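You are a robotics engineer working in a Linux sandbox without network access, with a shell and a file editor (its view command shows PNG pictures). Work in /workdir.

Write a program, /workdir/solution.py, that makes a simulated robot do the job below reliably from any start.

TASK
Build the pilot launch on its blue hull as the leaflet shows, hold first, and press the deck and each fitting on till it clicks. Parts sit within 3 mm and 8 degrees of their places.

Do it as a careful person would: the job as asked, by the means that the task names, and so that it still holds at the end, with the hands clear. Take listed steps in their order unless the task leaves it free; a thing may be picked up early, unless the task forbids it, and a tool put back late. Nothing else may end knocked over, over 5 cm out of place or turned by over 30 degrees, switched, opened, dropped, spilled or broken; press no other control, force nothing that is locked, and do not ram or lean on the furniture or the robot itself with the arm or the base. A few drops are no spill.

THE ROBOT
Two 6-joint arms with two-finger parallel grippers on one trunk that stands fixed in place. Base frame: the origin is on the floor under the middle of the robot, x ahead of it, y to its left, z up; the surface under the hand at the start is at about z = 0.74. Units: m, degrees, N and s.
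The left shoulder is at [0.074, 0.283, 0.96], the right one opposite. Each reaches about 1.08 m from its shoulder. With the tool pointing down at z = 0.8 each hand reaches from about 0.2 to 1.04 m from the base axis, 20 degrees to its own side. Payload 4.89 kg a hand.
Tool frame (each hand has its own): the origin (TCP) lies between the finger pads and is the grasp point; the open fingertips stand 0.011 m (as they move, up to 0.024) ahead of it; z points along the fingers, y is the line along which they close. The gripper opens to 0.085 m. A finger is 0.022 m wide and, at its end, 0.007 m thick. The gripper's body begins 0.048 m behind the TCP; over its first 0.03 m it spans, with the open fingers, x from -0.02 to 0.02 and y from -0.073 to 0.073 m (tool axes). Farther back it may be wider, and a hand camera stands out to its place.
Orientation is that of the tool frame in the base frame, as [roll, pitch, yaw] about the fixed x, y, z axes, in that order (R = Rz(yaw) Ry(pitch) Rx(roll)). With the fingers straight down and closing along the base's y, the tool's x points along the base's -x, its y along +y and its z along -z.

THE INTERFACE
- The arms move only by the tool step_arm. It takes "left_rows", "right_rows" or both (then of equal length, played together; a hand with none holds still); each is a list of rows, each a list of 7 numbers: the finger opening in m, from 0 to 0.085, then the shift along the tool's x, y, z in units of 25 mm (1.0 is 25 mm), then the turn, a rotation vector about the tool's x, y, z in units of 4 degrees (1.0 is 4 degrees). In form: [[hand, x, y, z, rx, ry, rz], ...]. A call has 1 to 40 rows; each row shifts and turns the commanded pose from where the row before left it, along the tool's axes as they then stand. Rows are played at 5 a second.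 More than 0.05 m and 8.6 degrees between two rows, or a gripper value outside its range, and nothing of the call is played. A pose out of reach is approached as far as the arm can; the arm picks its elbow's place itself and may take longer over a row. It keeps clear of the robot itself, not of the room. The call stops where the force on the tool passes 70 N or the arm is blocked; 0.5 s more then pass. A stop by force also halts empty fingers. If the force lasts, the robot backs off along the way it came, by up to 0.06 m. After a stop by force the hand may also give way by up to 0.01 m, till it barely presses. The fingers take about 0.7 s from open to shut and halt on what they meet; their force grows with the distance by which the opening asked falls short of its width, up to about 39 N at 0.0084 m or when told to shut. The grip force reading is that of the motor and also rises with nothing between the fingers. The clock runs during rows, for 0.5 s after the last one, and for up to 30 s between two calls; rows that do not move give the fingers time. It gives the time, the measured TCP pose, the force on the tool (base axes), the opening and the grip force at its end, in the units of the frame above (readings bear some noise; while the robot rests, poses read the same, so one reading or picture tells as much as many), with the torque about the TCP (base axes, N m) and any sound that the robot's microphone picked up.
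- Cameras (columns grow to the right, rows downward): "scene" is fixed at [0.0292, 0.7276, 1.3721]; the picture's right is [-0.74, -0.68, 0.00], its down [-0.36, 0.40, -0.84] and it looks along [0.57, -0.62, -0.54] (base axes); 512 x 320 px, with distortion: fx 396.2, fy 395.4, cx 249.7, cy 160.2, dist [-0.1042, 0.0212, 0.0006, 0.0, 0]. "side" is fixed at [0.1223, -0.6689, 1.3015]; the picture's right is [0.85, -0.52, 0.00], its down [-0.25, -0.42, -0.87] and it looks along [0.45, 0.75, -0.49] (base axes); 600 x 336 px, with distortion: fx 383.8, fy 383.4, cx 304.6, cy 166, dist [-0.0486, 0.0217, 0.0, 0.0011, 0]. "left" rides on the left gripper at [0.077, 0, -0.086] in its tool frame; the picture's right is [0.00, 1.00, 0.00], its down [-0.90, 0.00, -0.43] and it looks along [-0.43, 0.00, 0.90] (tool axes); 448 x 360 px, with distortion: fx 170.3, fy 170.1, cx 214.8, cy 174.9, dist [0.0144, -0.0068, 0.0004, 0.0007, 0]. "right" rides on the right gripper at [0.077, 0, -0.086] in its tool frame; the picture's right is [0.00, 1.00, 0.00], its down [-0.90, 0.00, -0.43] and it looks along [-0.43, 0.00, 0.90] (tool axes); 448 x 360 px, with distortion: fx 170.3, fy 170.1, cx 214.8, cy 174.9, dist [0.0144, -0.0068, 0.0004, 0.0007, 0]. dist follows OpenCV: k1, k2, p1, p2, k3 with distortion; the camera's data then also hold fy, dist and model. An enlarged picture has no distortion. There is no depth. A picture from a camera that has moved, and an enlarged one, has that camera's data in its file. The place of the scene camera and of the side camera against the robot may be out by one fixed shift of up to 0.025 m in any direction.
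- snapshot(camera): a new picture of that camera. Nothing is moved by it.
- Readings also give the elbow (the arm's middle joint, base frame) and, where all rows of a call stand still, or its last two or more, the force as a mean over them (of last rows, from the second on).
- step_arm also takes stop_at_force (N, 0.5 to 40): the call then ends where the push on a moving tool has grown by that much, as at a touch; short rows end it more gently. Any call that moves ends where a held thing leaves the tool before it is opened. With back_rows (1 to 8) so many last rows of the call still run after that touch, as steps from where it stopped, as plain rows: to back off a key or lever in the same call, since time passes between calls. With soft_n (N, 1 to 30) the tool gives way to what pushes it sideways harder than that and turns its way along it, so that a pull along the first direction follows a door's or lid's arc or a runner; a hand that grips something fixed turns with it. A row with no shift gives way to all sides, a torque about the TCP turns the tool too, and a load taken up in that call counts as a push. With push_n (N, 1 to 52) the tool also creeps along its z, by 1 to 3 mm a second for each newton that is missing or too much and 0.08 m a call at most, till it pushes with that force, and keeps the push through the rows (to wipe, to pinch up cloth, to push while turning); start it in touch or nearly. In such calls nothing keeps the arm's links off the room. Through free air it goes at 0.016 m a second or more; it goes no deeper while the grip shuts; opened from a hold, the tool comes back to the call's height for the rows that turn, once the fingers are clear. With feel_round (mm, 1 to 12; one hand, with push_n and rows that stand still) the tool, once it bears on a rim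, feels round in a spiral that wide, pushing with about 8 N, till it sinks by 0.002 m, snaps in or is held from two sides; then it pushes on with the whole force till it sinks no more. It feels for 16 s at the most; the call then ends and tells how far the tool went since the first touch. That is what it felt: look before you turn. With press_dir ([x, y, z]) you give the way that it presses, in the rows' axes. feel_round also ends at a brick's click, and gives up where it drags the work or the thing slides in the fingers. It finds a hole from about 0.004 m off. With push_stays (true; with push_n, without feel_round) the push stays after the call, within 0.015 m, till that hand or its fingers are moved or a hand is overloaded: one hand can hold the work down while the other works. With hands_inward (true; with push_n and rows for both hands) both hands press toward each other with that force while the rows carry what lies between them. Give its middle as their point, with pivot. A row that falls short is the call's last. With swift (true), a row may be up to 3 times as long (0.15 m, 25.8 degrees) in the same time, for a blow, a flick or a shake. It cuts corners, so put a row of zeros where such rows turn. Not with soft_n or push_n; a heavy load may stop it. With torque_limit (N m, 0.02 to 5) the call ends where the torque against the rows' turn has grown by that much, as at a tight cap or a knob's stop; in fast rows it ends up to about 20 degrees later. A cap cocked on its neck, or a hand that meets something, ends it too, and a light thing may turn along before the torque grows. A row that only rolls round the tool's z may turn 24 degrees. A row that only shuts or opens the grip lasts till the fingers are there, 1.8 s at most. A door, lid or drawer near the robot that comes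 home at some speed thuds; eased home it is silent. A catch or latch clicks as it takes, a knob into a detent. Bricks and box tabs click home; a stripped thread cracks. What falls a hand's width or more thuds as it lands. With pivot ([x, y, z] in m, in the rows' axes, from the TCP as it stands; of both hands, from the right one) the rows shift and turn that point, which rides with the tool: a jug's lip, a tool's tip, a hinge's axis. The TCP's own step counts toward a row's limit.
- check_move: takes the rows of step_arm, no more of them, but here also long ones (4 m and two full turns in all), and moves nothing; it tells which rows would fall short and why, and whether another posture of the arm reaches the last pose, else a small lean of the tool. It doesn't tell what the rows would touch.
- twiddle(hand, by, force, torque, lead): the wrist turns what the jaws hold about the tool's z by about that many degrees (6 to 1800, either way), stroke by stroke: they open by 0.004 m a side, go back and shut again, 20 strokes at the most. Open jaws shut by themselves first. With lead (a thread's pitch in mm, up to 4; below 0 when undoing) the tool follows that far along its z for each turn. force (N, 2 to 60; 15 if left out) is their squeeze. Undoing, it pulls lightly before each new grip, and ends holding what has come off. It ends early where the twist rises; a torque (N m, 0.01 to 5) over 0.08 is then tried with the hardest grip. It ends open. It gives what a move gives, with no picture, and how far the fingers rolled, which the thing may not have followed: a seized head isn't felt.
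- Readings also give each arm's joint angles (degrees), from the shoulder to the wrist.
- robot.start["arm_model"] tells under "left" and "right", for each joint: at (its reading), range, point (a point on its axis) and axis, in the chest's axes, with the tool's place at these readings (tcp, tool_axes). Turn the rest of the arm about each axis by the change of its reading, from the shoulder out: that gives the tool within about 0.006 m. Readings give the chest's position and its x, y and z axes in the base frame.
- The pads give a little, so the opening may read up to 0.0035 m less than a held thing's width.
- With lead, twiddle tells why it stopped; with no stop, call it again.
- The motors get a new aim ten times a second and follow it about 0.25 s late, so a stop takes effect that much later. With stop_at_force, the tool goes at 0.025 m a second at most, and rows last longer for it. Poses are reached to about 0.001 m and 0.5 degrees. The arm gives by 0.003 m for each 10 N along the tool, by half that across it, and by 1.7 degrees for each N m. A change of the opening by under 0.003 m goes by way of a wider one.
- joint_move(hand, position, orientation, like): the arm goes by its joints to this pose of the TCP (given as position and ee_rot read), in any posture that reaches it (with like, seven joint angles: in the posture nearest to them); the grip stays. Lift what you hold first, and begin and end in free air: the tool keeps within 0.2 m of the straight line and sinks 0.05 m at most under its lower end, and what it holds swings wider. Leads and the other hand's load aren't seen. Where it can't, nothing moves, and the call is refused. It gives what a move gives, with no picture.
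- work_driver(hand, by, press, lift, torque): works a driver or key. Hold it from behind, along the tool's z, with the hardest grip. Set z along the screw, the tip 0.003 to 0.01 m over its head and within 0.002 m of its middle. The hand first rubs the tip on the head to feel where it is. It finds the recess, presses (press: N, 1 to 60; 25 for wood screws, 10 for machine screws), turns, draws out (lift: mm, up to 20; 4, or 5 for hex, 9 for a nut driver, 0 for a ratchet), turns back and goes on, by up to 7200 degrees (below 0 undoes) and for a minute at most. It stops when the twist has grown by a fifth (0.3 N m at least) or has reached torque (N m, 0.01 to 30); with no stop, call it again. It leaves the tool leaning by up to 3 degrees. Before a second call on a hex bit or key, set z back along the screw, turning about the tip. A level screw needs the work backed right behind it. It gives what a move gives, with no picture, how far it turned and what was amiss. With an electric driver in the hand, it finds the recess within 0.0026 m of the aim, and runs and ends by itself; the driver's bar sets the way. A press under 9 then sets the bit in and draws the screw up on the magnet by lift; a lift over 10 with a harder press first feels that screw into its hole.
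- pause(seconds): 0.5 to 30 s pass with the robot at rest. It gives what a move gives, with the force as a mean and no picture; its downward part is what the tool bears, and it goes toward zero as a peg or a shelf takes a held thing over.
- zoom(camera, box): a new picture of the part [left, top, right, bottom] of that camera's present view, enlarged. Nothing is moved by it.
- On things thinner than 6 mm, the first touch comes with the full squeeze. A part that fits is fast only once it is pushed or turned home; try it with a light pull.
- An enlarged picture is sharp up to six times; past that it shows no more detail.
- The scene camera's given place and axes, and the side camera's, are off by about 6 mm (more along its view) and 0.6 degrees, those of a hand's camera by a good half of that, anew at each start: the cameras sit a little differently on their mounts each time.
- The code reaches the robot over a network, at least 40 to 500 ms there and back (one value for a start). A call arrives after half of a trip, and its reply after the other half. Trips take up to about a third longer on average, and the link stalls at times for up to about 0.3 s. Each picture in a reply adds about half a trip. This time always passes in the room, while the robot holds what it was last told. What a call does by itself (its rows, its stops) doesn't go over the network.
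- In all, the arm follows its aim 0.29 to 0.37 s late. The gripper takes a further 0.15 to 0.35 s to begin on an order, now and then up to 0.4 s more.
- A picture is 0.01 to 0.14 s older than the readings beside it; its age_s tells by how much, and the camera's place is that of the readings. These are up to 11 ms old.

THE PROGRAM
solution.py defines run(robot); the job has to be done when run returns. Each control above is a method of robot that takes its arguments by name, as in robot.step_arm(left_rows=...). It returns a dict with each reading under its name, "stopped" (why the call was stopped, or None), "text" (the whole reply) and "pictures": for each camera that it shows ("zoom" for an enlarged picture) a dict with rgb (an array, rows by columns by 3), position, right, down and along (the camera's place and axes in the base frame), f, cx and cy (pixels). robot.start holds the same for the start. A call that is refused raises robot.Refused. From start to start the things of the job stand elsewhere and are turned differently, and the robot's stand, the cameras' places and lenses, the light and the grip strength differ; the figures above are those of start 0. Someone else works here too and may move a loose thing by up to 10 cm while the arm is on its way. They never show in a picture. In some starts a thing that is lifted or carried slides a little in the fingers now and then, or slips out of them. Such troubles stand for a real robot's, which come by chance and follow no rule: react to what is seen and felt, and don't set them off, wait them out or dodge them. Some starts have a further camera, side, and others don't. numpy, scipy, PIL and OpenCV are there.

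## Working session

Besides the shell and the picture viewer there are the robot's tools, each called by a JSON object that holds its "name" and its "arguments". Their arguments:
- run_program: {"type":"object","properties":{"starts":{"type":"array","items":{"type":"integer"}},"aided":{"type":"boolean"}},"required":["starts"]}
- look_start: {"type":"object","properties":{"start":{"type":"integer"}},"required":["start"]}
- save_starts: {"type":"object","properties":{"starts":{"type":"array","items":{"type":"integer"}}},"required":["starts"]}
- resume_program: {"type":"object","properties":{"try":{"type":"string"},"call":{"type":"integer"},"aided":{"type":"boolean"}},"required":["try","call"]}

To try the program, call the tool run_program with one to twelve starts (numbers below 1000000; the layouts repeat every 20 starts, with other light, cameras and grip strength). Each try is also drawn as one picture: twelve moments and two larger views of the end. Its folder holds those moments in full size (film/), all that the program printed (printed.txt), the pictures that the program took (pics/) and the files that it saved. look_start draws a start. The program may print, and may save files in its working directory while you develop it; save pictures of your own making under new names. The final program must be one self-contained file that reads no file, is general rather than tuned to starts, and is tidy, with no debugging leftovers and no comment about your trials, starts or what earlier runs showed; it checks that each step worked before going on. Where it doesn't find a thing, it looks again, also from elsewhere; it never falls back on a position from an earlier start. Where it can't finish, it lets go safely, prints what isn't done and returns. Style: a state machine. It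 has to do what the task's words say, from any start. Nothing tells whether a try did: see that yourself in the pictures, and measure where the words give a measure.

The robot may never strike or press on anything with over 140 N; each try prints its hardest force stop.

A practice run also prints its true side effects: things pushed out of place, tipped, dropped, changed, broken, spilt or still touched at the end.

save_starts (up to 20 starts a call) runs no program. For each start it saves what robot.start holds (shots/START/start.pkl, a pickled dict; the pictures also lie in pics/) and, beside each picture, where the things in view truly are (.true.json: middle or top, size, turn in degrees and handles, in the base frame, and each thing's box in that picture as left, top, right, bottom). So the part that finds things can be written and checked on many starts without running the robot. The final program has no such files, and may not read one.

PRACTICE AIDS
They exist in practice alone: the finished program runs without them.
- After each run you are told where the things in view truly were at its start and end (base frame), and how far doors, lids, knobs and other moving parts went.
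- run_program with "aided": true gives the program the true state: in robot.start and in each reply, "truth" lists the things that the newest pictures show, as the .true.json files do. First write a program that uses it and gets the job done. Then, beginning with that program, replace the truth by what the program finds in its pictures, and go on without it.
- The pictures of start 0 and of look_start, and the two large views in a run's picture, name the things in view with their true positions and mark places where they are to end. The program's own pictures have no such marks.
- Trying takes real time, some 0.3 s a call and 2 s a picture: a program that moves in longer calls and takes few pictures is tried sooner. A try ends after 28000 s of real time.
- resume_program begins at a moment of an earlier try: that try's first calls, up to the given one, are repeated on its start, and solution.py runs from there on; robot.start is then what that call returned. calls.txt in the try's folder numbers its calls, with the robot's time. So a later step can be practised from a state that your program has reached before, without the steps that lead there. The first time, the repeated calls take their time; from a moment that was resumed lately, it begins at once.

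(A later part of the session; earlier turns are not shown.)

View /workdir/pics/a.png

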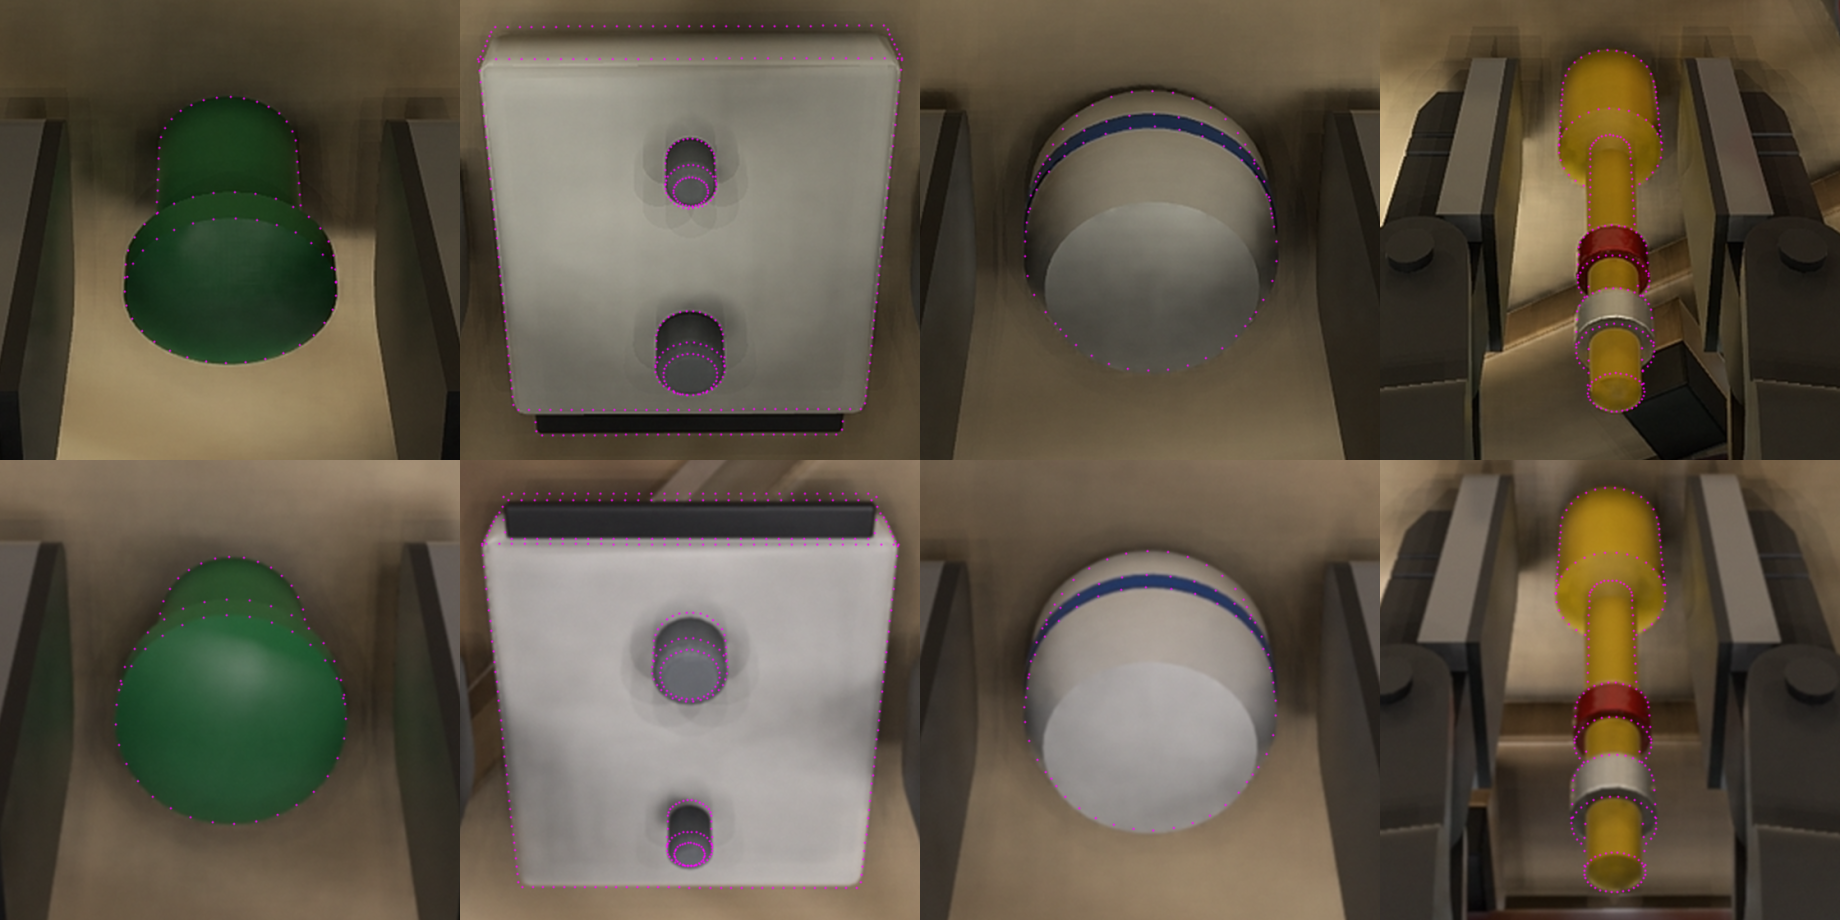

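```bash
cd /workdir && wc -l src/*.py dev/*.py && cat mk.sh && cat src/a_head.py src/b_shape.py src/c_parts.py src/d_view.py
```

```text
   69 src/a_head.py
  116 src/b_shape.py
  103 src/c_parts.py
   96 src/d_view.py
  192 src/e_arm.py
   84 src/f_hull.py
   77 src/g_tone.py
  152 src/h_find.py
   97 src/i_fit.py
   97 src/j_room.py
  124 src/k_plan.py
  419 src/z_main.py
   27 dev/collect.py
   49 dev/exp1.py
   85 dev/log.py
   12 dev/pop.py
   32 dev/probe.py
    5 dev/which.py
 1836 total
#!/bin/sh
cd /workdir
if [ "$1" = final ]; then cat src/*.py > solution.py; else cat src/*.py dev/log.py > solution.py; fi
python3 -c "import ast;ast.parse(open('solution.py').read())" && wc -l solution.py
"""Builds the pilot launch: finds hull and parts with the hand cameras, then fits the parts in the leaflet's order."""
import copy
from dataclasses import dataclass, field
from functools import lru_cache

import cv2
import numpy as np
from scipy import ndimage
from scipy.spatial import ConvexHull
from scipy.spatial.transform import Rotation

MM = 0.001
TABLE = 0.74
HANDS = ("left", "right")
UP = np.array([0.0, 0.0, 1.0])


# ---------------------------------------------------------------- poses

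def turn(vector):
    """Rotation matrix of a rotation vector in degrees."""
    return cv2.Rodrigues(np.radians(np.asarray(vector, float)))[0]


def turn_of(matrix):
    return Rotation.from_matrix(matrix).as_rotvec(degrees=True)


def pose(position=(0, 0, 0), rotation=None, yaw=0.0):
    out = np.eye(4)
    out[:3, :3] = turn([0, 0, yaw]) if rotation is None else rotation
    out[:3, 3] = position
    return out


def inverse(frame):
    return pose(-frame[:3, :3].T @ frame[:3, 3], frame[:3, :3].T)


def carry(frame, points):
    return np.asarray(points) @ frame[:3, :3].T + frame[:3, 3]


def shifted(frame, shift):
    return pose(frame[:3, 3] + shift, frame[:3, :3])


def twist(vector):
    """Pose of a shift in m followed by a rotation vector in degrees."""
    return pose(vector[:3], turn(vector[3:]))


def yaw_of(frame):
    return np.degrees(np.arctan2(frame[1, 0], frame[0, 0]))


def wrap(angle, period=360.0):
    return (angle + period / 2) % period - period / 2


def unit(vectors):
    return vectors / np.maximum(np.linalg.norm(vectors, axis=-1, keepdims=True), 1e-12)


def apart(a, b):
    """Distance and angle between two poses."""
    return np.linalg.norm(a[:3, 3] - b[:3, 3]), np.linalg.norm(turn_of(a[:3, :3].T @ b[:3, :3]))


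# ---------------------------------------------------------------- shapes

class Solid:
    """A convex body of one colour, given by its corners in mm."""

    def __init__(self, corners, tone, fillet=0.0):
        self.corners = np.asarray(corners, float) * MM
        self.tone, self.fillet = tone, fillet * MM
        self.mesh = ConvexHull(self.corners)
        self.planes = np.unique(self.mesh.equations.round(7), axis=0)

    def edge_samples(self, spacing):
        """Rows of point, direction, both face normals, length and fillet along every edge."""
        rows = []
        normals = self.mesh.equations[:, :3]
        for face, neighbours in enumerate(self.mesh.neighbors):
            for k, other in enumerate(neighbours):
                if other < face or normals[face] @ normals[other] > 0.9999:
                    continue
                a, b = self.corners[np.delete(self.mesh.simplices[face], k)]
                length = np.linalg.norm(b - a)
                count = max(1, round(length / spacing))
                fillet = self.fillet if normals[face] @ normals[other] < 0.2 else 0.0
                for share in (np.arange(count) + 0.5) / count:
                    rows.append([*(a + share * (b - a)), *((b - a) / length), *normals[face], *normals[other],
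                                 length / count, fillet])
        return np.array(rows)

    def skin_samples(self, spacing):
        """Evenly strewn points of the surface and their normals."""
        triangles = self.corners[self.mesh.simplices]
        sides = triangles[:, 1:] - triangles[:, :1]
        areas = np.cumsum(np.linalg.norm(np.cross(sides[:, 0], sides[:, 1]), axis=1) / 2)
        count = max(4, int(areas[-1] / spacing ** 2))
        faces = np.searchsorted(areas, (np.arange(count) + 0.5) / count * areas[-1])
        shares = np.outer(np.arange(1, count + 1), [0.754878, 0.569840]) % 1
        shares = np.where(shares.sum(1, keepdims=True) > 1, 1 - shares, shares)
        points = triangles[faces, 0] + np.einsum("nk,nkd->nd", shares, sides[faces])
        return points, self.mesh.equations[faces, :3]

    def hides(self, points, eye):
        """Whether this body stands between each point and the eye."""
        rays = unit(eye - points)
        depth = (points + 0.5 * MM * rays) @ self.planes[:, :3].T + self.planes[:, 3] + 0.03 * MM
        slope = rays @ self.planes[:, :3].T
        cross = -depth / np.where(np.abs(slope) < 1e-9, 1e-9, slope)
        enter = np.where(slope < -1e-9, cross, 0.0).max(1).clip(0)
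        leave = np.where(slope >= -1e-9, cross, np.inf).min(1)
        return enter < np.minimum(leave, np.linalg.norm(eye - points, axis=1) - 0.025)


def block(length, width, bottom, top, tone, x=0.0, y=0.0, fillet=0.0, chamfer=0.0):
    levels = [(bottom, 0.0), (top, chamfer)] + ([(top - chamfer, 0.0)] if chamfer else [])
    return Solid([(x + i * (length / 2 - inset), y + j * (width / 2 - inset), z)
                  for z, inset in levels for i in (-1, 1) for j in (-1, 1)], tone, fillet)


def turned(profile, tone, x=0.0, y=0.0, z=0.0, axis="z", fillet=0.0):
    """A body of revolution from (radius, place along the axis) pairs."""
    angles = np.linspace(0, 2 * np.pi, 32, endpoint=False)
    points = np.array([(r * np.cos(a), r * np.sin(a), h) for r, h in profile for a in angles])
    order = {"z": [0, 1, 2], "y": [0, 2, 1], "x": [2, 0, 1]}[axis]
    return Solid(points[:, order] + (x, y, z), tone, fillet)


def peg(radius, bottom, top, x=0.0, y=0.0, chamfer=1.0):
    return turned([(radius, bottom), (radius, top - chamfer), (radius - chamfer, top)], "grey", x, y)


class Shape:
    """Solids in one frame, with the sample points that pictures are compared with."""

    def __init__(self, solids, spacing=1.5, creases=True):
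        self.solids, self.creases = solids, creases
        edges = [solid.edge_samples(spacing * MM) for solid in solids]
        self.edge_owner = np.concatenate([np.full(len(rows), k) for k, rows in enumerate(edges)])
        self.edges = np.vstack(edges)
        skins = [solid.skin_samples(1.5 * spacing * MM) for solid in solids]
        self.skin_owner = np.concatenate([np.full(len(points), k) for k, (points, _) in enumerate(skins)])
        self.skin = np.vstack([points for points, _ in skins])
        self.skin_normal = np.vstack([normals for _, normals in skins])
        self.corners = np.vstack([solid.corners for solid in self.solids])
        self.low, self.high = self.corners.min(0), self.corners.max(0)
        self.middle = (self.low + self.high) / 2
        self.radius = np.linalg.norm(self.corners - self.middle, axis=1).max()

    def hides(self, points, eye, owners=None):
        hidden = np.zeros(len(points), bool)
        for k, solid in enumerate(self.solids):
            test = ~hidden if owners is None else ~hidden & (owners != k)
            if test.any():
                hidden[test] = solid.hides(points[test], eye)
        return hidden

    def outline(self, eye):
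        """Points, directions and lengths of the contours and sharp creases seen from the eye."""
        point, first, second = self.edges[:, :3], self.edges[:, 6:9], self.edges[:, 9:12]
        facing_first = ((eye - point) * first).sum(1) > 0
        facing_second = ((eye - point) * second).sum(1) > 0
        contour = facing_first != facing_second
        crease = facing_first & facing_second & ((first * second).sum(1) < 0.75) & self.creases
        index = np.flatnonzero(contour | crease)
        index = index[~self.hides(point[index], eye, self.edge_owner[index])]
        rows = self.edges[index]
        bisector = rows[:, 6:9] + rows[:, 9:12]
        outward = unit(np.cross(rows[:, 3:6], eye - rows[:, :3]))
        outward *= np.sign((outward * bisector).sum(1))[:, None]
        outward = np.where(contour[index, None], outward, unit(bisector))
        return rows[:, :3] + rows[:, 13:] * (outward - bisector), rows[:, 3:6], rows[:, 12]

    def face(self, eye):
        """Numbers of the surface points seen from the eye."""
        index = np.flatnonzero((unit(eye - self.skin) * self.skin_normal).sum(1) > 0.25)
        return index[~self.hides(self.skin[index], eye, self.skin_owner[index])]




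# ---------------------------------------------------------------- the kit, in mm, x towards the bow

@dataclass(eq=False)
class Grip:
    """Where fingers take a part: closing direction (0 is across), width, place along x, band of heights."""
    angle: float
    width: float
    low: float
    high: float
    x: float = 0.0


@dataclass(eq=False)
class Kind:
    """A kind of part: shape, seats on the hull, the yaw after which it looks the same (0 if round), grips.

    A part that carries others has a ledge: the x, opening and height at which fingertips can still press on it.
    """
    name: str
    shape: Shape
    seats: list
    period: float
    grips: list
    clicks: bool = True
    ledge: tuple = None


def both_sides(make):
    return [make(side) for side in (-1, 1)]


KIT = [
    Kind("trim weight", Shape([block(18, 34, 0, 16, "lead", fillet=1)]),
         [(78, 0, 36)], 180, [Grip(0, 34, 7.5, 16), Grip(90, 18, 7.5, 16)], clicks=False),
    Kind("battery", Shape([block(56, 30, 0, 20, "green", fillet=4)]),
         [(29, 0, 36)], 180, [Grip(0, 30, 8, 17), Grip(90, 56, 8, 17)], clicks=False),
    Kind("motor", Shape([block(28, 24, 0, 20, "steel", fillet=4), block(4, 24, 0, 20, "red", x=16, fillet=1.5),
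                         block(4, 21, 0, 20, "steel", x=-16, fillet=1.5),
                         turned([(3.8, -27), (3.8, -18)], "brass", z=11, axis="x")]),
         [(-29, 0, 36)], 360, [Grip(0, 24, 8, 17)], clicks=False),
    Kind("servo", Shape([block(26, 14, 0, 22, "blue", fillet=0.8), turned([(6.5, 25), (6.5, 27)], "white")]),
         [(-77, 0, 36)], 180, [Grip(0, 14, 8.5, 22), Grip(90, 26, 8.5, 22)], clicks=False),
    Kind("deck", Shape([block(202, 88, 0, 10, "plank", fillet=2), block(82, 48, 10, 16, "grey", x=40, chamfer=1.4),
                        block(40, 38, 10, 30, "white", x=-40, fillet=1.5), peg(6, 30, 37, x=-40),
                        block(10, 20, 10, 16, "grey", x=-84, chamfer=1.4)], spacing=2.5),
         [(0, 0, 70)], 360, [Grip(90, 40, 13, 30, x=-40), Grip(0, 38, 13, 30, x=-34)], ledge=(-66, 54, 10)),
    Kind("bollard", Shape([turned([(6.5, 0), (6.5, 16)], "dark"), turned([(8, 16), (8, 18), (6, 20)], "dark")]),
         [(x, y, 70) for x in (-147, 125) for y in (-35, 35)], 0, [Grip(0, 16, 4, 19)]),
    Kind("winch", Shape([block(20, 30, 0, 10.5, "dark", fillet=0.8),
                         *both_sides(lambda side: block(16, 3, 10.5, 26, "dark", y=13.5 * side, fillet=0.8)),
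                         turned([(5.1, -12), (5.1, 12)], "brass", z=17.5, axis="y")]),
         [(152, 0, 70)], 180, [Grip(0, 30, 4, 24), Grip(90, 20, 3, 10)]),
    Kind("towing post", Shape([turned([(10, 0), (10, 9), (7.5, 12.6)], "brass"),
                               turned([(7.5, 12.6), (7.5, 21)], "brass"),
                               turned([(7.5, 21), (10, 23.5), (10, 25), (8, 26)], "brass")]),
         [(-127, 0, 70)], 0, [Grip(0, 20, 3, 25)]),
    Kind("life raft", Shape([block(15.5, 26, 0, 11, "dark", fillet=0.8),
                             turned([(9, -16), (9, 16)], "white", z=17, axis="y", fillet=1),
                             *both_sides(lambda side: turned([(9.2, -0.8), (9.2, 0.8)], "orange", y=8 * side, z=17,
                                                             axis="y"))]),
         [(-84, 0, 80)], 180, [Grip(0, 32, 7, 24), Grip(90, 18, 7, 20)]),
    Kind("cabin", Shape([block(88, 54, 0, 26, "white", fillet=2), block(46, 40, 26, 32, "grey", x=12, chamfer=1.4),
                         peg(3, 26, 33, x=-31)], spacing=2),
         [(40, 0, 80)], 360, [Grip(0, 54, 8, 25, x) for x in (0, 22, -22)], ledge=(-36, 30, 26)),
    Kind("smoke stack", Shape([turned([(13, 0), (13, 16.5)], "red"), turned([(13, 16.5), (13, 22)], "white"),
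                               turned([(13, 22), (13, 26)], "red"), turned([(13, 26), (13, 34)], "dark")]),
         [(-40, 0, 100)], 0, [Grip(0, 26, 8, 32)]),
    Kind("vent", Shape([turned([(6.5, 0), (6.5, 13)], "green"),
                        turned([(6.5, 13), (9, 15), (9, 18), (5.7, 20.6)], "green")]),
         [(9, 0, 106)], 0, [Grip(0, 18, 4, 19)]),
    Kind("wheelhouse", Shape([block(52, 46, 0, 27, "orange", fillet=2), block(47, 41, 27, 33, "grey", chamfer=1.4),
                              *[block(0.4, 12, 13, 23, "glass", x=26, y=y) for y in (-14, 0, 14)],
                              *[block(12, 0.4, 13, 23, "glass", x=x, y=y) for x in (2, 16) for y in (-23, 23)]]),
         [(52, 0, 106)], 360, [Grip(0, 46, 6, 26), Grip(90, 52, 8, 26)]),
    Kind("roof", Shape([block(56, 50, 0, 10, "white", fillet=1.5), peg(3, 10, 17, x=-14), peg(4.5, 10, 17, x=14),
                        block(5, 44, 7, 9, "dark", x=30.5)]),
         [(52, 0, 133)], 360, [Grip(0, 50, 2, 10, x) for x in (0, 12, -12)], ledge=(6, 32, 10)),
    Kind("radar dome", Shape([turned([(9.8, 0), (11, 6)], "white"), turned([(11, 6), (11, 8)], "blue"),
                              turned([(11, 8), (11, 12), (9, 16), (5, 18)], "white")]),
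         [(66, 0, 143)], 0, [Grip(0, 22, 2.5, 13)]),
    Kind("mast", Shape([turned([(7.5, 0), (7.5, 16)], "yellow"), turned([(2.9, 16), (2.9, 56)], "yellow"),
                        turned([(4.25, 36), (4.25, 41)], "red"), turned([(4.25, 46), (4.25, 51)], "white")]),
         [(38, 0, 143)], 0, [Grip(0, 15, 3, 16)]),
]

HALF_BEAM = [(-165, 52.1), (-150, 54.1), (-130, 56.3), (-120, 57.2), (-100, 58.5), (-80, 59.5), (-60, 60.1),
             (0, 60.3), (60, 60.2), (70, 59.7), (80, 58.9), (90, 57.4), (100, 55.1), (110, 52.3), (120, 48.9),
             (130, 44.7), (140, 40.0), (150, 34.7), (160, 28.5), (170, 21.3), (180, 13.3), (194.6, 0.6)]


def hull_slab(bottom, top, tone, grown=0.0):
    return Solid([(x + grown * np.sign(x), side * (y + grown), z)
                  for x, y in HALF_BEAM for side in (-1, 1) for z in (bottom, top)], tone)


HULL_TOP = [hull_slab(69.98, 70, "mint"), block(196, 82, 70, 76, "grey", chamfer=1.4),
            block(14, 24, 70, 76, "grey", x=152, chamfer=1.4), peg(4.4, 70, 77, x=-127),
            *[peg(2.9, 70, 77, x, y) for x in (-147, 125) for y in (-35, 35)]]
HULL_MARKS = Shape(HULL_TOP, creases=False)
HULL = Shape([*HULL_TOP, hull_slab(8, 69.9, "blue", 3), block(320, 136, 0, 10, "plank", x=7),
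              *[block(14, 136, 10, 36, "dark", x=x) for x in (-137, 0, 95)]], spacing=2.5)
# ---------------------------------------------------------------- pictures

CAMERA = pose((0.077, 0, -0.086), np.column_stack([(0, 1, 0), unit(np.array([-0.9028, 0, -0.43])),
                                                    unit(np.array([-0.43, 0, 0.9028]))]))


class View:
    """An enlarged picture of a hand camera, with the camera's place and what stands in front of it."""

    def __init__(self, picture, tool, mount, screens=()):
        self.tool, self.frame, self.screens = tool, tool @ CAMERA @ mount, list(screens)
        self.f, self.centre = picture["f"], np.array([picture["cx"], picture["cy"]])
        self.rgb = np.asarray(picture["rgb"])
        self.size = np.array(self.rgb.shape[1::-1])
        root = np.sqrt(self.rgb.astype(np.float32) + 12)
        self.smooth = cv2.GaussianBlur(root / root.mean(), (0, 0), 0.9)

    @property
    def eye(self):
        return self.frame[:3, 3]

    def project(self, points):
        local = (np.asarray(points) - self.eye) @ self.frame[:3, :3]
        return self.centre + self.f * local[..., :2] / np.maximum(local[..., 2:], 1e-3)

    def on_level(self, pixels, height):
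        """Where the rays through these pixels meet a level plane."""
        local = (np.asarray(pixels, float) - self.centre) / self.f
        rays = local @ self.frame[:3, :2].T + self.frame[:3, 2]
        return self.eye + rays * (height - self.eye[2]) / np.minimum(rays[..., 2:], -1e-3)

    def inside(self, pixels, margin=2):
        return ((pixels >= margin) & (pixels <= self.size - 1 - margin)).all(-1)

    def shows(self, points, margin=2):
        shown = self.inside(self.project(points), margin)
        for shape, frame in self.screens:
            if shown.any():
                back = inverse(frame)
                shown[shown] = ~shape.hides(carry(back, points[shown]), carry(back, self.eye))
        return shown

    def outline(self, shape, frame):
        """The shape's visible edge points, their pixels, the normals there and the lengths in pixels."""
        points, directions, lengths = shape.outline(carry(inverse(frame), self.eye))
        points, directions = carry(frame, points), directions @ frame[:3, :3].T
        keep = self.shows(points)
        points, directions, lengths = points[keep], directions[keep], lengths[keep]
        pixels = self.project(points)
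        steps = self.project(points + directions * lengths[:, None]) - pixels
        return points, pixels, unit(steps) @ np.array([[0, -1.0], [1.0, 0]]), np.linalg.norm(steps, axis=1)

    def edge_offsets(self, pixels, normals, reach):
        """Offset along each normal to the most likely edge within reach pixels, and how clear that edge is."""
        half = int(2.5 * reach) + 3
        steps = np.arange(-half, half + 1.0)
        line = pixels[:, None] + steps[None, :, None] * normals[:, None]
        sideways = normals[:, None, ::-1] * (1.5, -1.5)
        profile = sum(cv2.remap(self.smooth, (line + k * sideways).astype(np.float32), None, cv2.INTER_LINEAR,
                                borderMode=cv2.BORDER_REPLICATE) for k in (-1, 0, 1)) / 3
        slope = np.linalg.norm(profile[:, 2:] - profile[:, :-2], axis=2) / 2
        before, here, after = slope[:, :-2], slope[:, 1:-1], slope[:, 2:]
        place = steps[2:-2] + (0.5 * (before - after) / np.minimum(before - 2 * here + after, -1e-9)).clip(-1, 1)
        clear = ((here >= before) & (here > after)) * here ** 2 / (here ** 2 + 0.03 ** 2)
        best = (clear * np.sqrt(here) * np.exp(-0.5 * (place / reach) ** 2)).argmax(1)
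        rows = np.arange(len(pixels))
        return place[rows, best], clear[rows, best]

    def measure(self, shape, frame, reach):
        """Edge points, how their pixel offsets change as they move, these offsets, and weights."""
        points, pixels, normals, lengths = self.outline(shape, frame)
        if not len(points):
            return points, points, lengths, lengths, lengths
        offsets, clear = self.edge_offsets(pixels, normals, reach)
        depth = (points - self.eye) @ self.frame[:3, 2]
        local = np.column_stack([self.f * normals, -((pixels - self.centre) * normals).sum(1)])
        return points, local @ self.frame[:3, :3].T / depth[:, None], offsets, clear, lengths


def leverage(points, pulls, frame):
    """How the offsets of edge points change with a twist about the frame's axes."""
    axes = frame[:3, :3]
    return np.hstack([pulls @ axes, np.radians(np.cross(points - frame[:3, 3], pulls) @ axes)])


def robust_step(rows, offsets, weights, scale, spread, so_far):
    """Least-squares step that discounts outliers and keeps the total change within its likely spread."""
    step = np.zeros(rows.shape[1])
    for width in (2.0, 1.4, 1.0, 0.7, 0.7):
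        trust = weights / (1 + ((offsets - rows @ step) / (width * scale)) ** 2) ** 2
        scaled = rows * spread
        normal = scaled.T @ (scaled * trust[:, None]) + np.eye(len(spread))
        step = spread * np.linalg.solve(normal, scaled.T @ (trust * offsets) - so_far / spread)
    return step
```

```bash
cd /workdir && cat src/e_arm.py src/f_hull.py src/g_tone.py
```

```text
# ---------------------------------------------------------------- the arms

OPEN = 0.085
DOWN = np.diag([-1.0, 1.0, -1.0])
STIFFNESS = np.array([6700.0, 6700.0, 2300.0])


def fingertip(gap):
    """How far the fingertips stand ahead of the TCP at this opening."""
    return 0.011 + 0.0571 * (np.sqrt(1 - (0.635 - (OPEN - gap) / 0.1142) ** 2) - 0.772)


@lru_cache(maxsize=None)
def gripper_shape(gap_mm):
    tip, half = fingertip(gap_mm * MM) / MM, gap_mm / 2
    limbs = [[(tip, 11, half, half + 7), (tip - 38, 11, half, half + 7.5)],
             [(tip - 6, 6, half + 5, half + 12), (tip - 12, 7.5, half + 5, half + 13.5),
              (tip - 38, 7.5, half, half + 17)],
             [(tip - 37, 14, half, half + 18), (tip - 45, 14, half - 2, half + 31), (-78, 14, 5, 62 + half / 4)],
             [(tip - 37, 14, half, half + 14), (tip - 45, 20, half - 2, half + 16), (-78, 20, 5, 30)]]
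    fingers = [Solid([(i * x, side * y, z) for z, x, *across in limb for i in (-1, 1) for y in across], "dark")
               for limb in limbs for side in (-1, 1)]
    return Shape([*fingers, block(40, 76, -105, -48, "dark"), block(80, 140, -300, -78, "dark"),
                  block(154, 40, -125, -82, "dark", x=23)], spacing=20)


def gripper(gap):
    return gripper_shape(round(gap / MM))


def tool_at(position, yaw=0.0, lean=0.0):
    """Tool pointing down, its camera looking towards yaw, its fingers leaning that way."""
    return pose(position, turn([0, 0, yaw]) @ turn([0, -lean, 0]) @ DOWN)


def tilt_and_yaw(frame):
    axis = np.cross(-UP, frame[:3, 2])
    tilt = unit(axis) * np.degrees(np.arccos(np.clip(-frame[2, 2], -1, 1)))
    return tilt, yaw_of(turn(-tilt) @ frame[:3, :3] @ DOWN)


class Arm:
    """One arm with its hand and camera. It keeps the commanded pose, the last readings and a tally of clicks."""

    def __init__(self, robot, hand):
        self.robot, self.hand = robot, hand
        self.side = 1 if hand == "left" else -1
        self.base = np.add(robot.start["chest position"], robot.start["arm_model"][hand]["point"][0])
        self.rest = tool_at(self.base + (0.40, 0.20 * self.side, 0.12))
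        lens = robot.start["pictures"][hand]
        self.focal, self.centre = lens["f"], np.array([lens["cx"], lens["cy"]])
        self.size = np.array(lens["rgb"].shape[1::-1])
        self.mount, self.tint = np.eye(4), None
        self.clicks = self.pops = 0
        self.read(robot.start)
        self.aim, self.opening = self.tool, OPEN

    def read(self, reply):
        hand = self.hand
        axes = Rotation.from_euler("xyz", reply[f"{hand}_ee_rot"], degrees=True).as_matrix()
        self.tool = pose(reply[f"{hand}_position"], axes)
        self.gap = reply[f"{hand}_finger_gap"]
        self.force = np.array(reply.get(f"{hand}_mean force") or reply[f"{hand}_contact_force"])
        self.stopped = reply.get("stopped")
        self.listen(reply)

    def listen(self, reply):
        sounds = str(reply.get("heard"))
        self.clicks += sounds.count("snap")
        self.pops += sounds.count("pop")

    def bearing(self, wrist):
        """Direction of the arm's plane when the wrist is at this point."""
        x, y = wrist[:2] - self.base[:2]
        return np.degrees(np.arctan2(y, x) + self.side * np.arcsin(0.134 / max(np.hypot(x, y), 0.2)))

    def roll(self, frame):
        wrist = carry(frame, (0, 0, -0.242))
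        return wrap(tilt_and_yaw(frame)[1] - self.bearing(wrist))

    def wrist_joints(self, frame):
        """The wrist's two corners at this tool pose, and the level axes along and across the arm's plane."""
        wrist = carry(frame, (0, 0, -0.242))
        outward, sideways, _ = turn([0, 0, self.bearing(wrist)]).T
        return wrist, wrist - 0.1 * unit(np.cross(frame[:3, 2], sideways)), outward, sideways

    def forearm(self, frame):
        """Points under the wrist and the near half of the forearm at this tool pose."""
        wrist, corner, outward, sideways = self.wrist_joints(frame)
        end = corner + 0.134 * self.side * sideways
        joints = [wrist, corner, end, end - 0.3 * outward]
        line = np.vstack([np.linspace(a, b, 8) for a, b in zip(joints, joints[1:])])
        return np.vstack([line + 0.055 * (way - UP) for way in (outward, -outward, sideways, -sideways)])

    def slack(self, frame):
        """How much reach is to spare at this tool pose; below zero the arm can't take it."""
        wrist, corner, outward, _ = self.wrist_joints(frame)
        stretch = np.hypot((corner - self.base) @ outward, corner[2] - self.base[2])
        cramped = min(wrist[0] - 0.26, (frame[:3, 3] - self.base) @ outward - 0.24)
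        return min(0.805 - stretch, cramped, 0.005 * (165 - abs(self.roll(frame))))

    def leg(self, start, end, stride):
        """Poses along a straight line; the wrist rolls the way that keeps it off its stops."""
        (tilt_a, _), (tilt_b, _) = tilt_and_yaw(start), tilt_and_yaw(end)
        roll_a, roll_b = self.roll(start), self.roll(end)

        def between(share):
            position = start[:3, 3] + share * (end[:3, 3] - start[:3, 3])
            tilt = turn(tilt_a + share * (tilt_b - tilt_a))
            yaw = roll_a + share * (roll_b - roll_a) + self.bearing(position + 0.242 * tilt[:, 2])
            return pose(position, tilt @ turn([0, 0, yaw]) @ DOWN)

        count = max(1, int(np.ceil(apart(start, end)[0] / stride)))
        while True:
            poses = [between(share) for share in np.linspace(0, 1, count + 1)]
            if all(apart(a, b)[1] < 8.2 for a, b in zip(poses, poses[1:])):
                return poses[1:]
            count += 1

    def rows(self, start, poses):
        steps = [inverse(a) @ b for a, b in zip([start, *poses], poses)]
        return [[float(v) for v in (self.opening, *step[:3, 3] / 0.025, *turn_of(step[:3, :3]) / 4)]
                for step in steps]

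    def trim(self):
        """Goes by the measured pose from here on. A turn within the wrist's play is left as it is."""
        within_play = apart(self.aim, self.tool)[1] < 0.5
        self.aim = pose(self.tool[:3, 3], (self.aim if within_play else self.tool)[:3, :3])

    def play(self, poses, **options):
        """Plays one row for each pose; tells whether all were played."""
        for first in range(0, len(poses), 40):
            part = poses[first:first + 40]
            self.read(self.robot.step_arm(**{f"{self.hand}_rows": self.rows(self.aim, part)}, **options))
            self.aim = part[-1]
            if self.stopped:
                self.trim()
                return False
        return True

    def path(self, targets, stride):
        poses = [self.aim]
        for target in targets:
            poses += self.leg(poses[-1], target, stride)
        return poses[1:]

    def follow(self, poses):
        """Goes along these poses through free air and comes to rest; tells whether it arrived."""
        arrived = self.play(poses + poses[-1:] * 2)
        distance, angle = apart(self.tool, self.aim)
        self.trim()
        return arrived and distance < 0.012 and angle < 4

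    def move(self, target, stride=0.045):
        return self.follow(self.path([target], stride))

    def rise(self, height):
        return self.move(shifted(self.aim, height * UP), 0.012)

    def lower(self, target, heights, stride, force):
        """Comes down through these heights over the target; tells whether it got there without meeting this force."""
        self.trim()
        poses = self.path([shifted(target, height * UP) for height in heights], stride)
        return self.play(poses + poses[-1:], stop_at_force=force)

    def bear(self, force):
        """One small step towards bearing down with this force, giving way to a clear push from the side."""
        excess = self.force - force * UP
        excess[:2] *= np.linalg.norm(excess[:2]) > 1.5
        self.play([shifted(self.aim, (excess / STIFFNESS).clip(-MM, 3 * MM if force < 1 else MM))] * 3)

    def feel_round(self, force):
        down = [float(v) for v in -UP @ self.tool[:3, :3]]
        self.play([self.aim] * 8, push_n=force, press_dir=down, feel_round=3)
        self.aim = self.tool

    def set_fingers(self, opening):
        self.opening = float(np.clip(opening, 0, OPEN))
        self.play([self.aim] * 2)

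    def look(self, points, screens=()):
        """The most enlarged picture that holds these points."""
        local = carry(inverse(self.tool @ CAMERA @ self.mount), points)
        pixels = self.centre + self.focal * local[:, :2] / np.maximum(local[:, 2:], 0.02)
        low, high = pixels.min(0).clip(0, self.size), pixels.max(0).clip(0, self.size)
        extent = self.size * np.clip(((high - low) / self.size).max(), 1 / 6, 1)
        corner = ((low + high - extent) / 2).clip(0, self.size - extent)
        reply = self.robot.zoom(camera=self.hand, box=[int(round(v)) for v in (*corner, *(corner + extent))])
        self.listen(reply)
        return View(reply["pictures"]["zoom"], self.tool, self.mount, [(gripper(self.gap), self.tool), *screens])


# ---------------------------------------------------------------- finding the hull

def greenness(rgb):
    red, green, blue = np.moveaxis(np.log(rgb.astype(np.float32) + 15), -1, 0)
    return green - 0.75 * red - 0.25 * blue


def spot_hull(views):
    """Rough pose of the hull from its green top in wide pictures, or None."""
    cell = 0.004
    xs, ys = np.arange(0.3, 1.1, cell), np.arange(-0.6, 0.6, cell)
    grid = np.stack([*np.meshgrid(xs, ys, indexing="ij"), np.full((len(xs), len(ys)), TABLE + 0.07)], -1)
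    votes = np.zeros(grid.shape[:2], np.float32)
    for view in views:
        green = greenness(cv2.GaussianBlur(view.rgb, (0, 0), 0.8))
        green = np.tanh((green - np.median(green[:len(green) // 2]) - 0.17) / 0.05)
        votes += (cv2.remap(green, view.project(grid).astype(np.float32), None, cv2.INTER_LINEAR)
                  * view.shows(grid.reshape(-1, 3)).reshape(votes.shape))
    span = np.arange(-54, 55) * cell / MM
    patch = np.stack(np.meshgrid(span, span, indexing="ij"), -1)
    best, found = 0.15 * len(views), None
    for yaw in range(-180, 180, 3):
        x, y = np.moveaxis(patch @ turn([0, 0, yaw])[:2, :2], -1, 0)
        top = (np.abs(y) < np.interp(x, *np.transpose(HALF_BEAM), left=0, right=0)) & ((abs(x) > 98) | (abs(y) > 41))
        match = cv2.filter2D(votes, -1, (top / top.sum()).astype(np.float32), borderType=cv2.BORDER_CONSTANT)
        i, j = np.unravel_index(match.argmax(), match.shape)
        if match[i, j] > best:
            best, found = match[i, j], pose((xs[i], ys[j], TABLE), yaw=yaw)
    return found


def box_corners(low, high):
    return np.array([(x, y, z) for x in (low[0], high[0]) for y in (low[1], high[1]) for z in (low[2], high[2])])


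def stance(arm, eye, yaw, lean=0.0):
    """Tool pose that brings the camera to this point, or as near to it as the arm reaches."""
    frame = tool_at((0, 0, 0), yaw, lean)
    frame = shifted(frame, eye - carry(frame, CAMERA[:3, 3]))
    home = arm.base + (0.55, 0, 0) - frame[:3, 3]
    for share in np.arange(0, 1, 0.02):
        drawn_in = shifted(frame, share * home * (1, 1, 0))
        if arm.slack(drawn_in) > 0.003:
            break
    return drawn_in


HULL_LOOKS = [((-0.06, 0.04, 0.35), 0, 0), ((-0.01, 0.10, 0.31), -90, 0), ((-0.20, 0.04, 0.24), 0, 25),
              ((-0.01, 0.05, 0.26), 0, -20), ((-0.01, -0.02, 0.33), 90, 0)]
HULL_ENDS = [box_corners((0.085, -0.062, 0.07), (0.20, 0.062, 0.077)),
             box_corners((-0.175, -0.064, 0.07), (-0.08, 0.064, 0.077))]


def green_edges(view):
    """The view with only the borders of the hull's green left to see."""
    red, green, blue = np.moveaxis(cv2.GaussianBlur(view.rgb.astype(np.float32), (0, 0), 0.9), -1, 0)
    excess = green - 0.75 * red - 0.25 * blue
    view = copy.copy(view)
    view.smooth = np.repeat(0.25 * np.clip(excess / max(np.percentile(excess, 90), 5), 0, 1.2)[..., None], 3, -1)
    return view


def calibrate(albums, hull):
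    """Fits the hull's pose and each camera's seat on its mount; also gives the least share of edges met."""
    albums = [[green_edges(view) for view in views] for views in albums]
    spread = np.array([0.01, 0.01, 0.002, 1e-4, 1e-4, 3] + ([0.004] * 3 + [0.5] * 3) * len(albums))
    total = np.zeros(len(spread))
    for reach in (7, 6, 4, 3, 2, 1.4, 1, 0.7, 0.7):
        frame = hull @ twist(total[:6])
        table = []
        for number, views in enumerate(albums, 1):
            columns = slice(6 * number, 6 * number + 6)
            for view in views:
                view.frame = view.tool @ CAMERA @ twist(total[columns])
                points, pulls, offsets, clear, lengths = view.measure(HULL_MARKS, frame, 2.5 * reach)
                rows = np.zeros((len(points), len(spread)))
                rows[:, :6], rows[:, columns] = leverage(points, pulls, frame), -leverage(points, pulls, view.frame)
                table.append((rows, offsets, clear * lengths / 10, np.full(len(points), number)))
        rows, offsets, weights, numbers = map(np.concatenate, zip(*table))
        total += robust_step(rows, offsets, weights, 2 * reach, spread, total)
    met = min(np.mean(np.abs(offsets[numbers == number + 1]) < 1.2) for number in range(len(albums)))
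    return hull @ twist(total[:6]), [twist(part) for part in total[6:].reshape(-1, 6)], met


# ---------------------------------------------------------------- colours

# Each tone: its tolerance in tint, and a chain of (redness, blueness, brightness) against the bare table.
TONES = {
    "wood": (0.035, [(0, 0, 0.05), (0, 0, -0.1), (0.01, 0, -0.5)]),
    "plank": (0.03, [(0.07, -0.1, -0.1), (0.11, -0.19, -0.2), (0.1, -0.15, -0.55)]),
    "dark": (0.045, [(-0.04, 0.07, -1.8), (-0.08, 0.15, -1.0), (-0.11, 0.22, -0.75), (-0.11, 0.22, -0.25)]),
    "glass": (0.08, [(-0.08, 0.15, -0.3), (0.05, 0.05, -0.8), (0.0, 0.05, -1.5)]),
    "lead": (0.04, [(-0.05, 0.1, -1.2), (-0.11, 0.21, -0.6), (-0.13, 0.25, -0.05)]),
    "grey": (0.04, [(-0.1, 0.19, -0.5), (-0.13, 0.23, 0.1)]),
    "white": (0.04, [(-0.06, 0.12, -0.35), (-0.1, 0.17, 0.25), (-0.1, 0.17, 0.6)]),
    "steel": (0.045, [(-0.04, 0.07, -0.9), (-0.1, 0.17, -0.2), (-0.12, 0.2, 0.6)]),
    "red": (0.1, [(0.25, 0.15, 0.0), (0.5, 0.08, -0.5), (0.95, 0.02, -0.8), (0.25, 0.08, -0.9)]),
    "orange": (0.07, [(0.2, 0.15, 0.05), (0.5, -0.1, -0.3), (0.85, -0.7, -0.6), (0.65, -0.35, -0.8)]),
    "brass": (0.06, [(-0.02, -0.15, 0.45), (0.1, -0.5, 0.1), (0.15, -0.55, -0.4), (0.26, -0.85, -0.8),
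                     (0.1, -0.3, -0.85)]),
    "yellow": (0.08, [(0.05, -0.35, 0.0), (0.1, -0.8, -0.25), (0.1, -1.3, -0.4), (0.12, -0.8, -0.65)]),
    "green": (0.09, [(-0.25, 0.1, 0.25), (-0.5, -0.06, -0.15), (-0.9, -0.28, -0.55), (-0.45, -0.15, -0.95)]),
    "blue": (0.09, [(-0.14, 0.42, -0.15), (-0.3, 0.72, -0.3), (-0.2, 0.6, -1.0), (-0.1, 0.35, -0.9)]),
}
TONE_NUMBER = {name: number for number, name in enumerate(TONES)}
PALETTE_LOW, PALETTE_STEP, PALETTE_SIZE = np.array([-1.1, -1.4, -2.0]), np.array([0.02, 0.025, 0.1]), (112, 96, 28)


def tone_table():
    """How well each colour of the palette passes for each tone, from 0 to 255."""
    palette = (np.indices(PALETTE_SIZE).reshape(3, -1).T * PALETTE_STEP + PALETTE_LOW).astype(np.float32)
    table = []
    for tolerance, chain in TONES.values():
        scale = np.array([tolerance, tolerance, 0.12], np.float32)
        colours, links = palette / scale, np.array(chain, np.float32) / scale
        nearest = np.inf
        for a, b in zip(links, links[1:]):
            share = ((colours - a) @ (b - a) / ((b - a) @ (b - a))).clip(0, 1)
            miss = colours - a - share[:, None] * (b - a)
            nearest = np.minimum(nearest, np.einsum("nk,nk->n", miss, miss))
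        table.append((255 / (1 + (nearest / 4) ** 2)).astype(np.uint8))
    return np.array(table)


TONE_TABLE = tone_table()


def log_colours(rgb):
    """Redness, blueness and brightness of each pixel on log scales."""
    red, green, blue = np.moveaxis(np.log(cv2.GaussianBlur(rgb.astype(np.float32), (0, 0), 0.7) + 12), -1, 0)
    return np.dstack([red - green, blue - green, (red + green + blue) / 3])


def wood_tint(views):
    """The commonest tint in one camera's pictures of the table."""
    tints = np.vstack([log_colours(view.rgb)[::3, ::3, :2].reshape(-1, 2) for view in views])
    counts, reds, blues = np.histogram2d(*tints.T, [np.arange(-0.1, 0.4, 0.005), np.arange(-0.6, 0.0, 0.005)])
    i, j = np.unravel_index(ndimage.gaussian_filter(counts, 4).argmax(), counts.shape)
    return np.array([reds[i], blues[j]], np.float32) + 0.0025


def against_wood(rgb, tint):
    """Log colours less the table's tint and the brightness of the bare table nearby."""
    colours = log_colours(rgb)
    colours[..., :2] -= tint
    coarse = colours[::4, ::4]
    wood = np.exp(-0.5 * ((coarse[..., 0] / 0.025) ** 2 + (coarse[..., 1] / 0.04) ** 2))
    light = np.full(wood.shape, np.percentile(coarse[..., 2], 70), np.float32)
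    for width in (30, 8):
        weight = wood * np.exp(-0.5 * ((coarse[..., 2] - light) / 0.4) ** 2)
        light += (cv2.GaussianBlur(weight * (coarse[..., 2] - light), (0, 0), width)
                  / (cv2.GaussianBlur(weight, (0, 0), width) + 0.02))
    colours[..., 2] -= cv2.resize(light, colours.shape[1::-1])
    return colours


def palette_numbers(rgb, tint):
    steps = np.round((against_wood(rgb, tint) - PALETTE_LOW) / PALETTE_STEP).astype(np.int32)
    return np.ravel_multi_index(tuple(np.moveaxis(steps, -1, 0)), PALETTE_SIZE, mode="clip").astype(np.int32)
```

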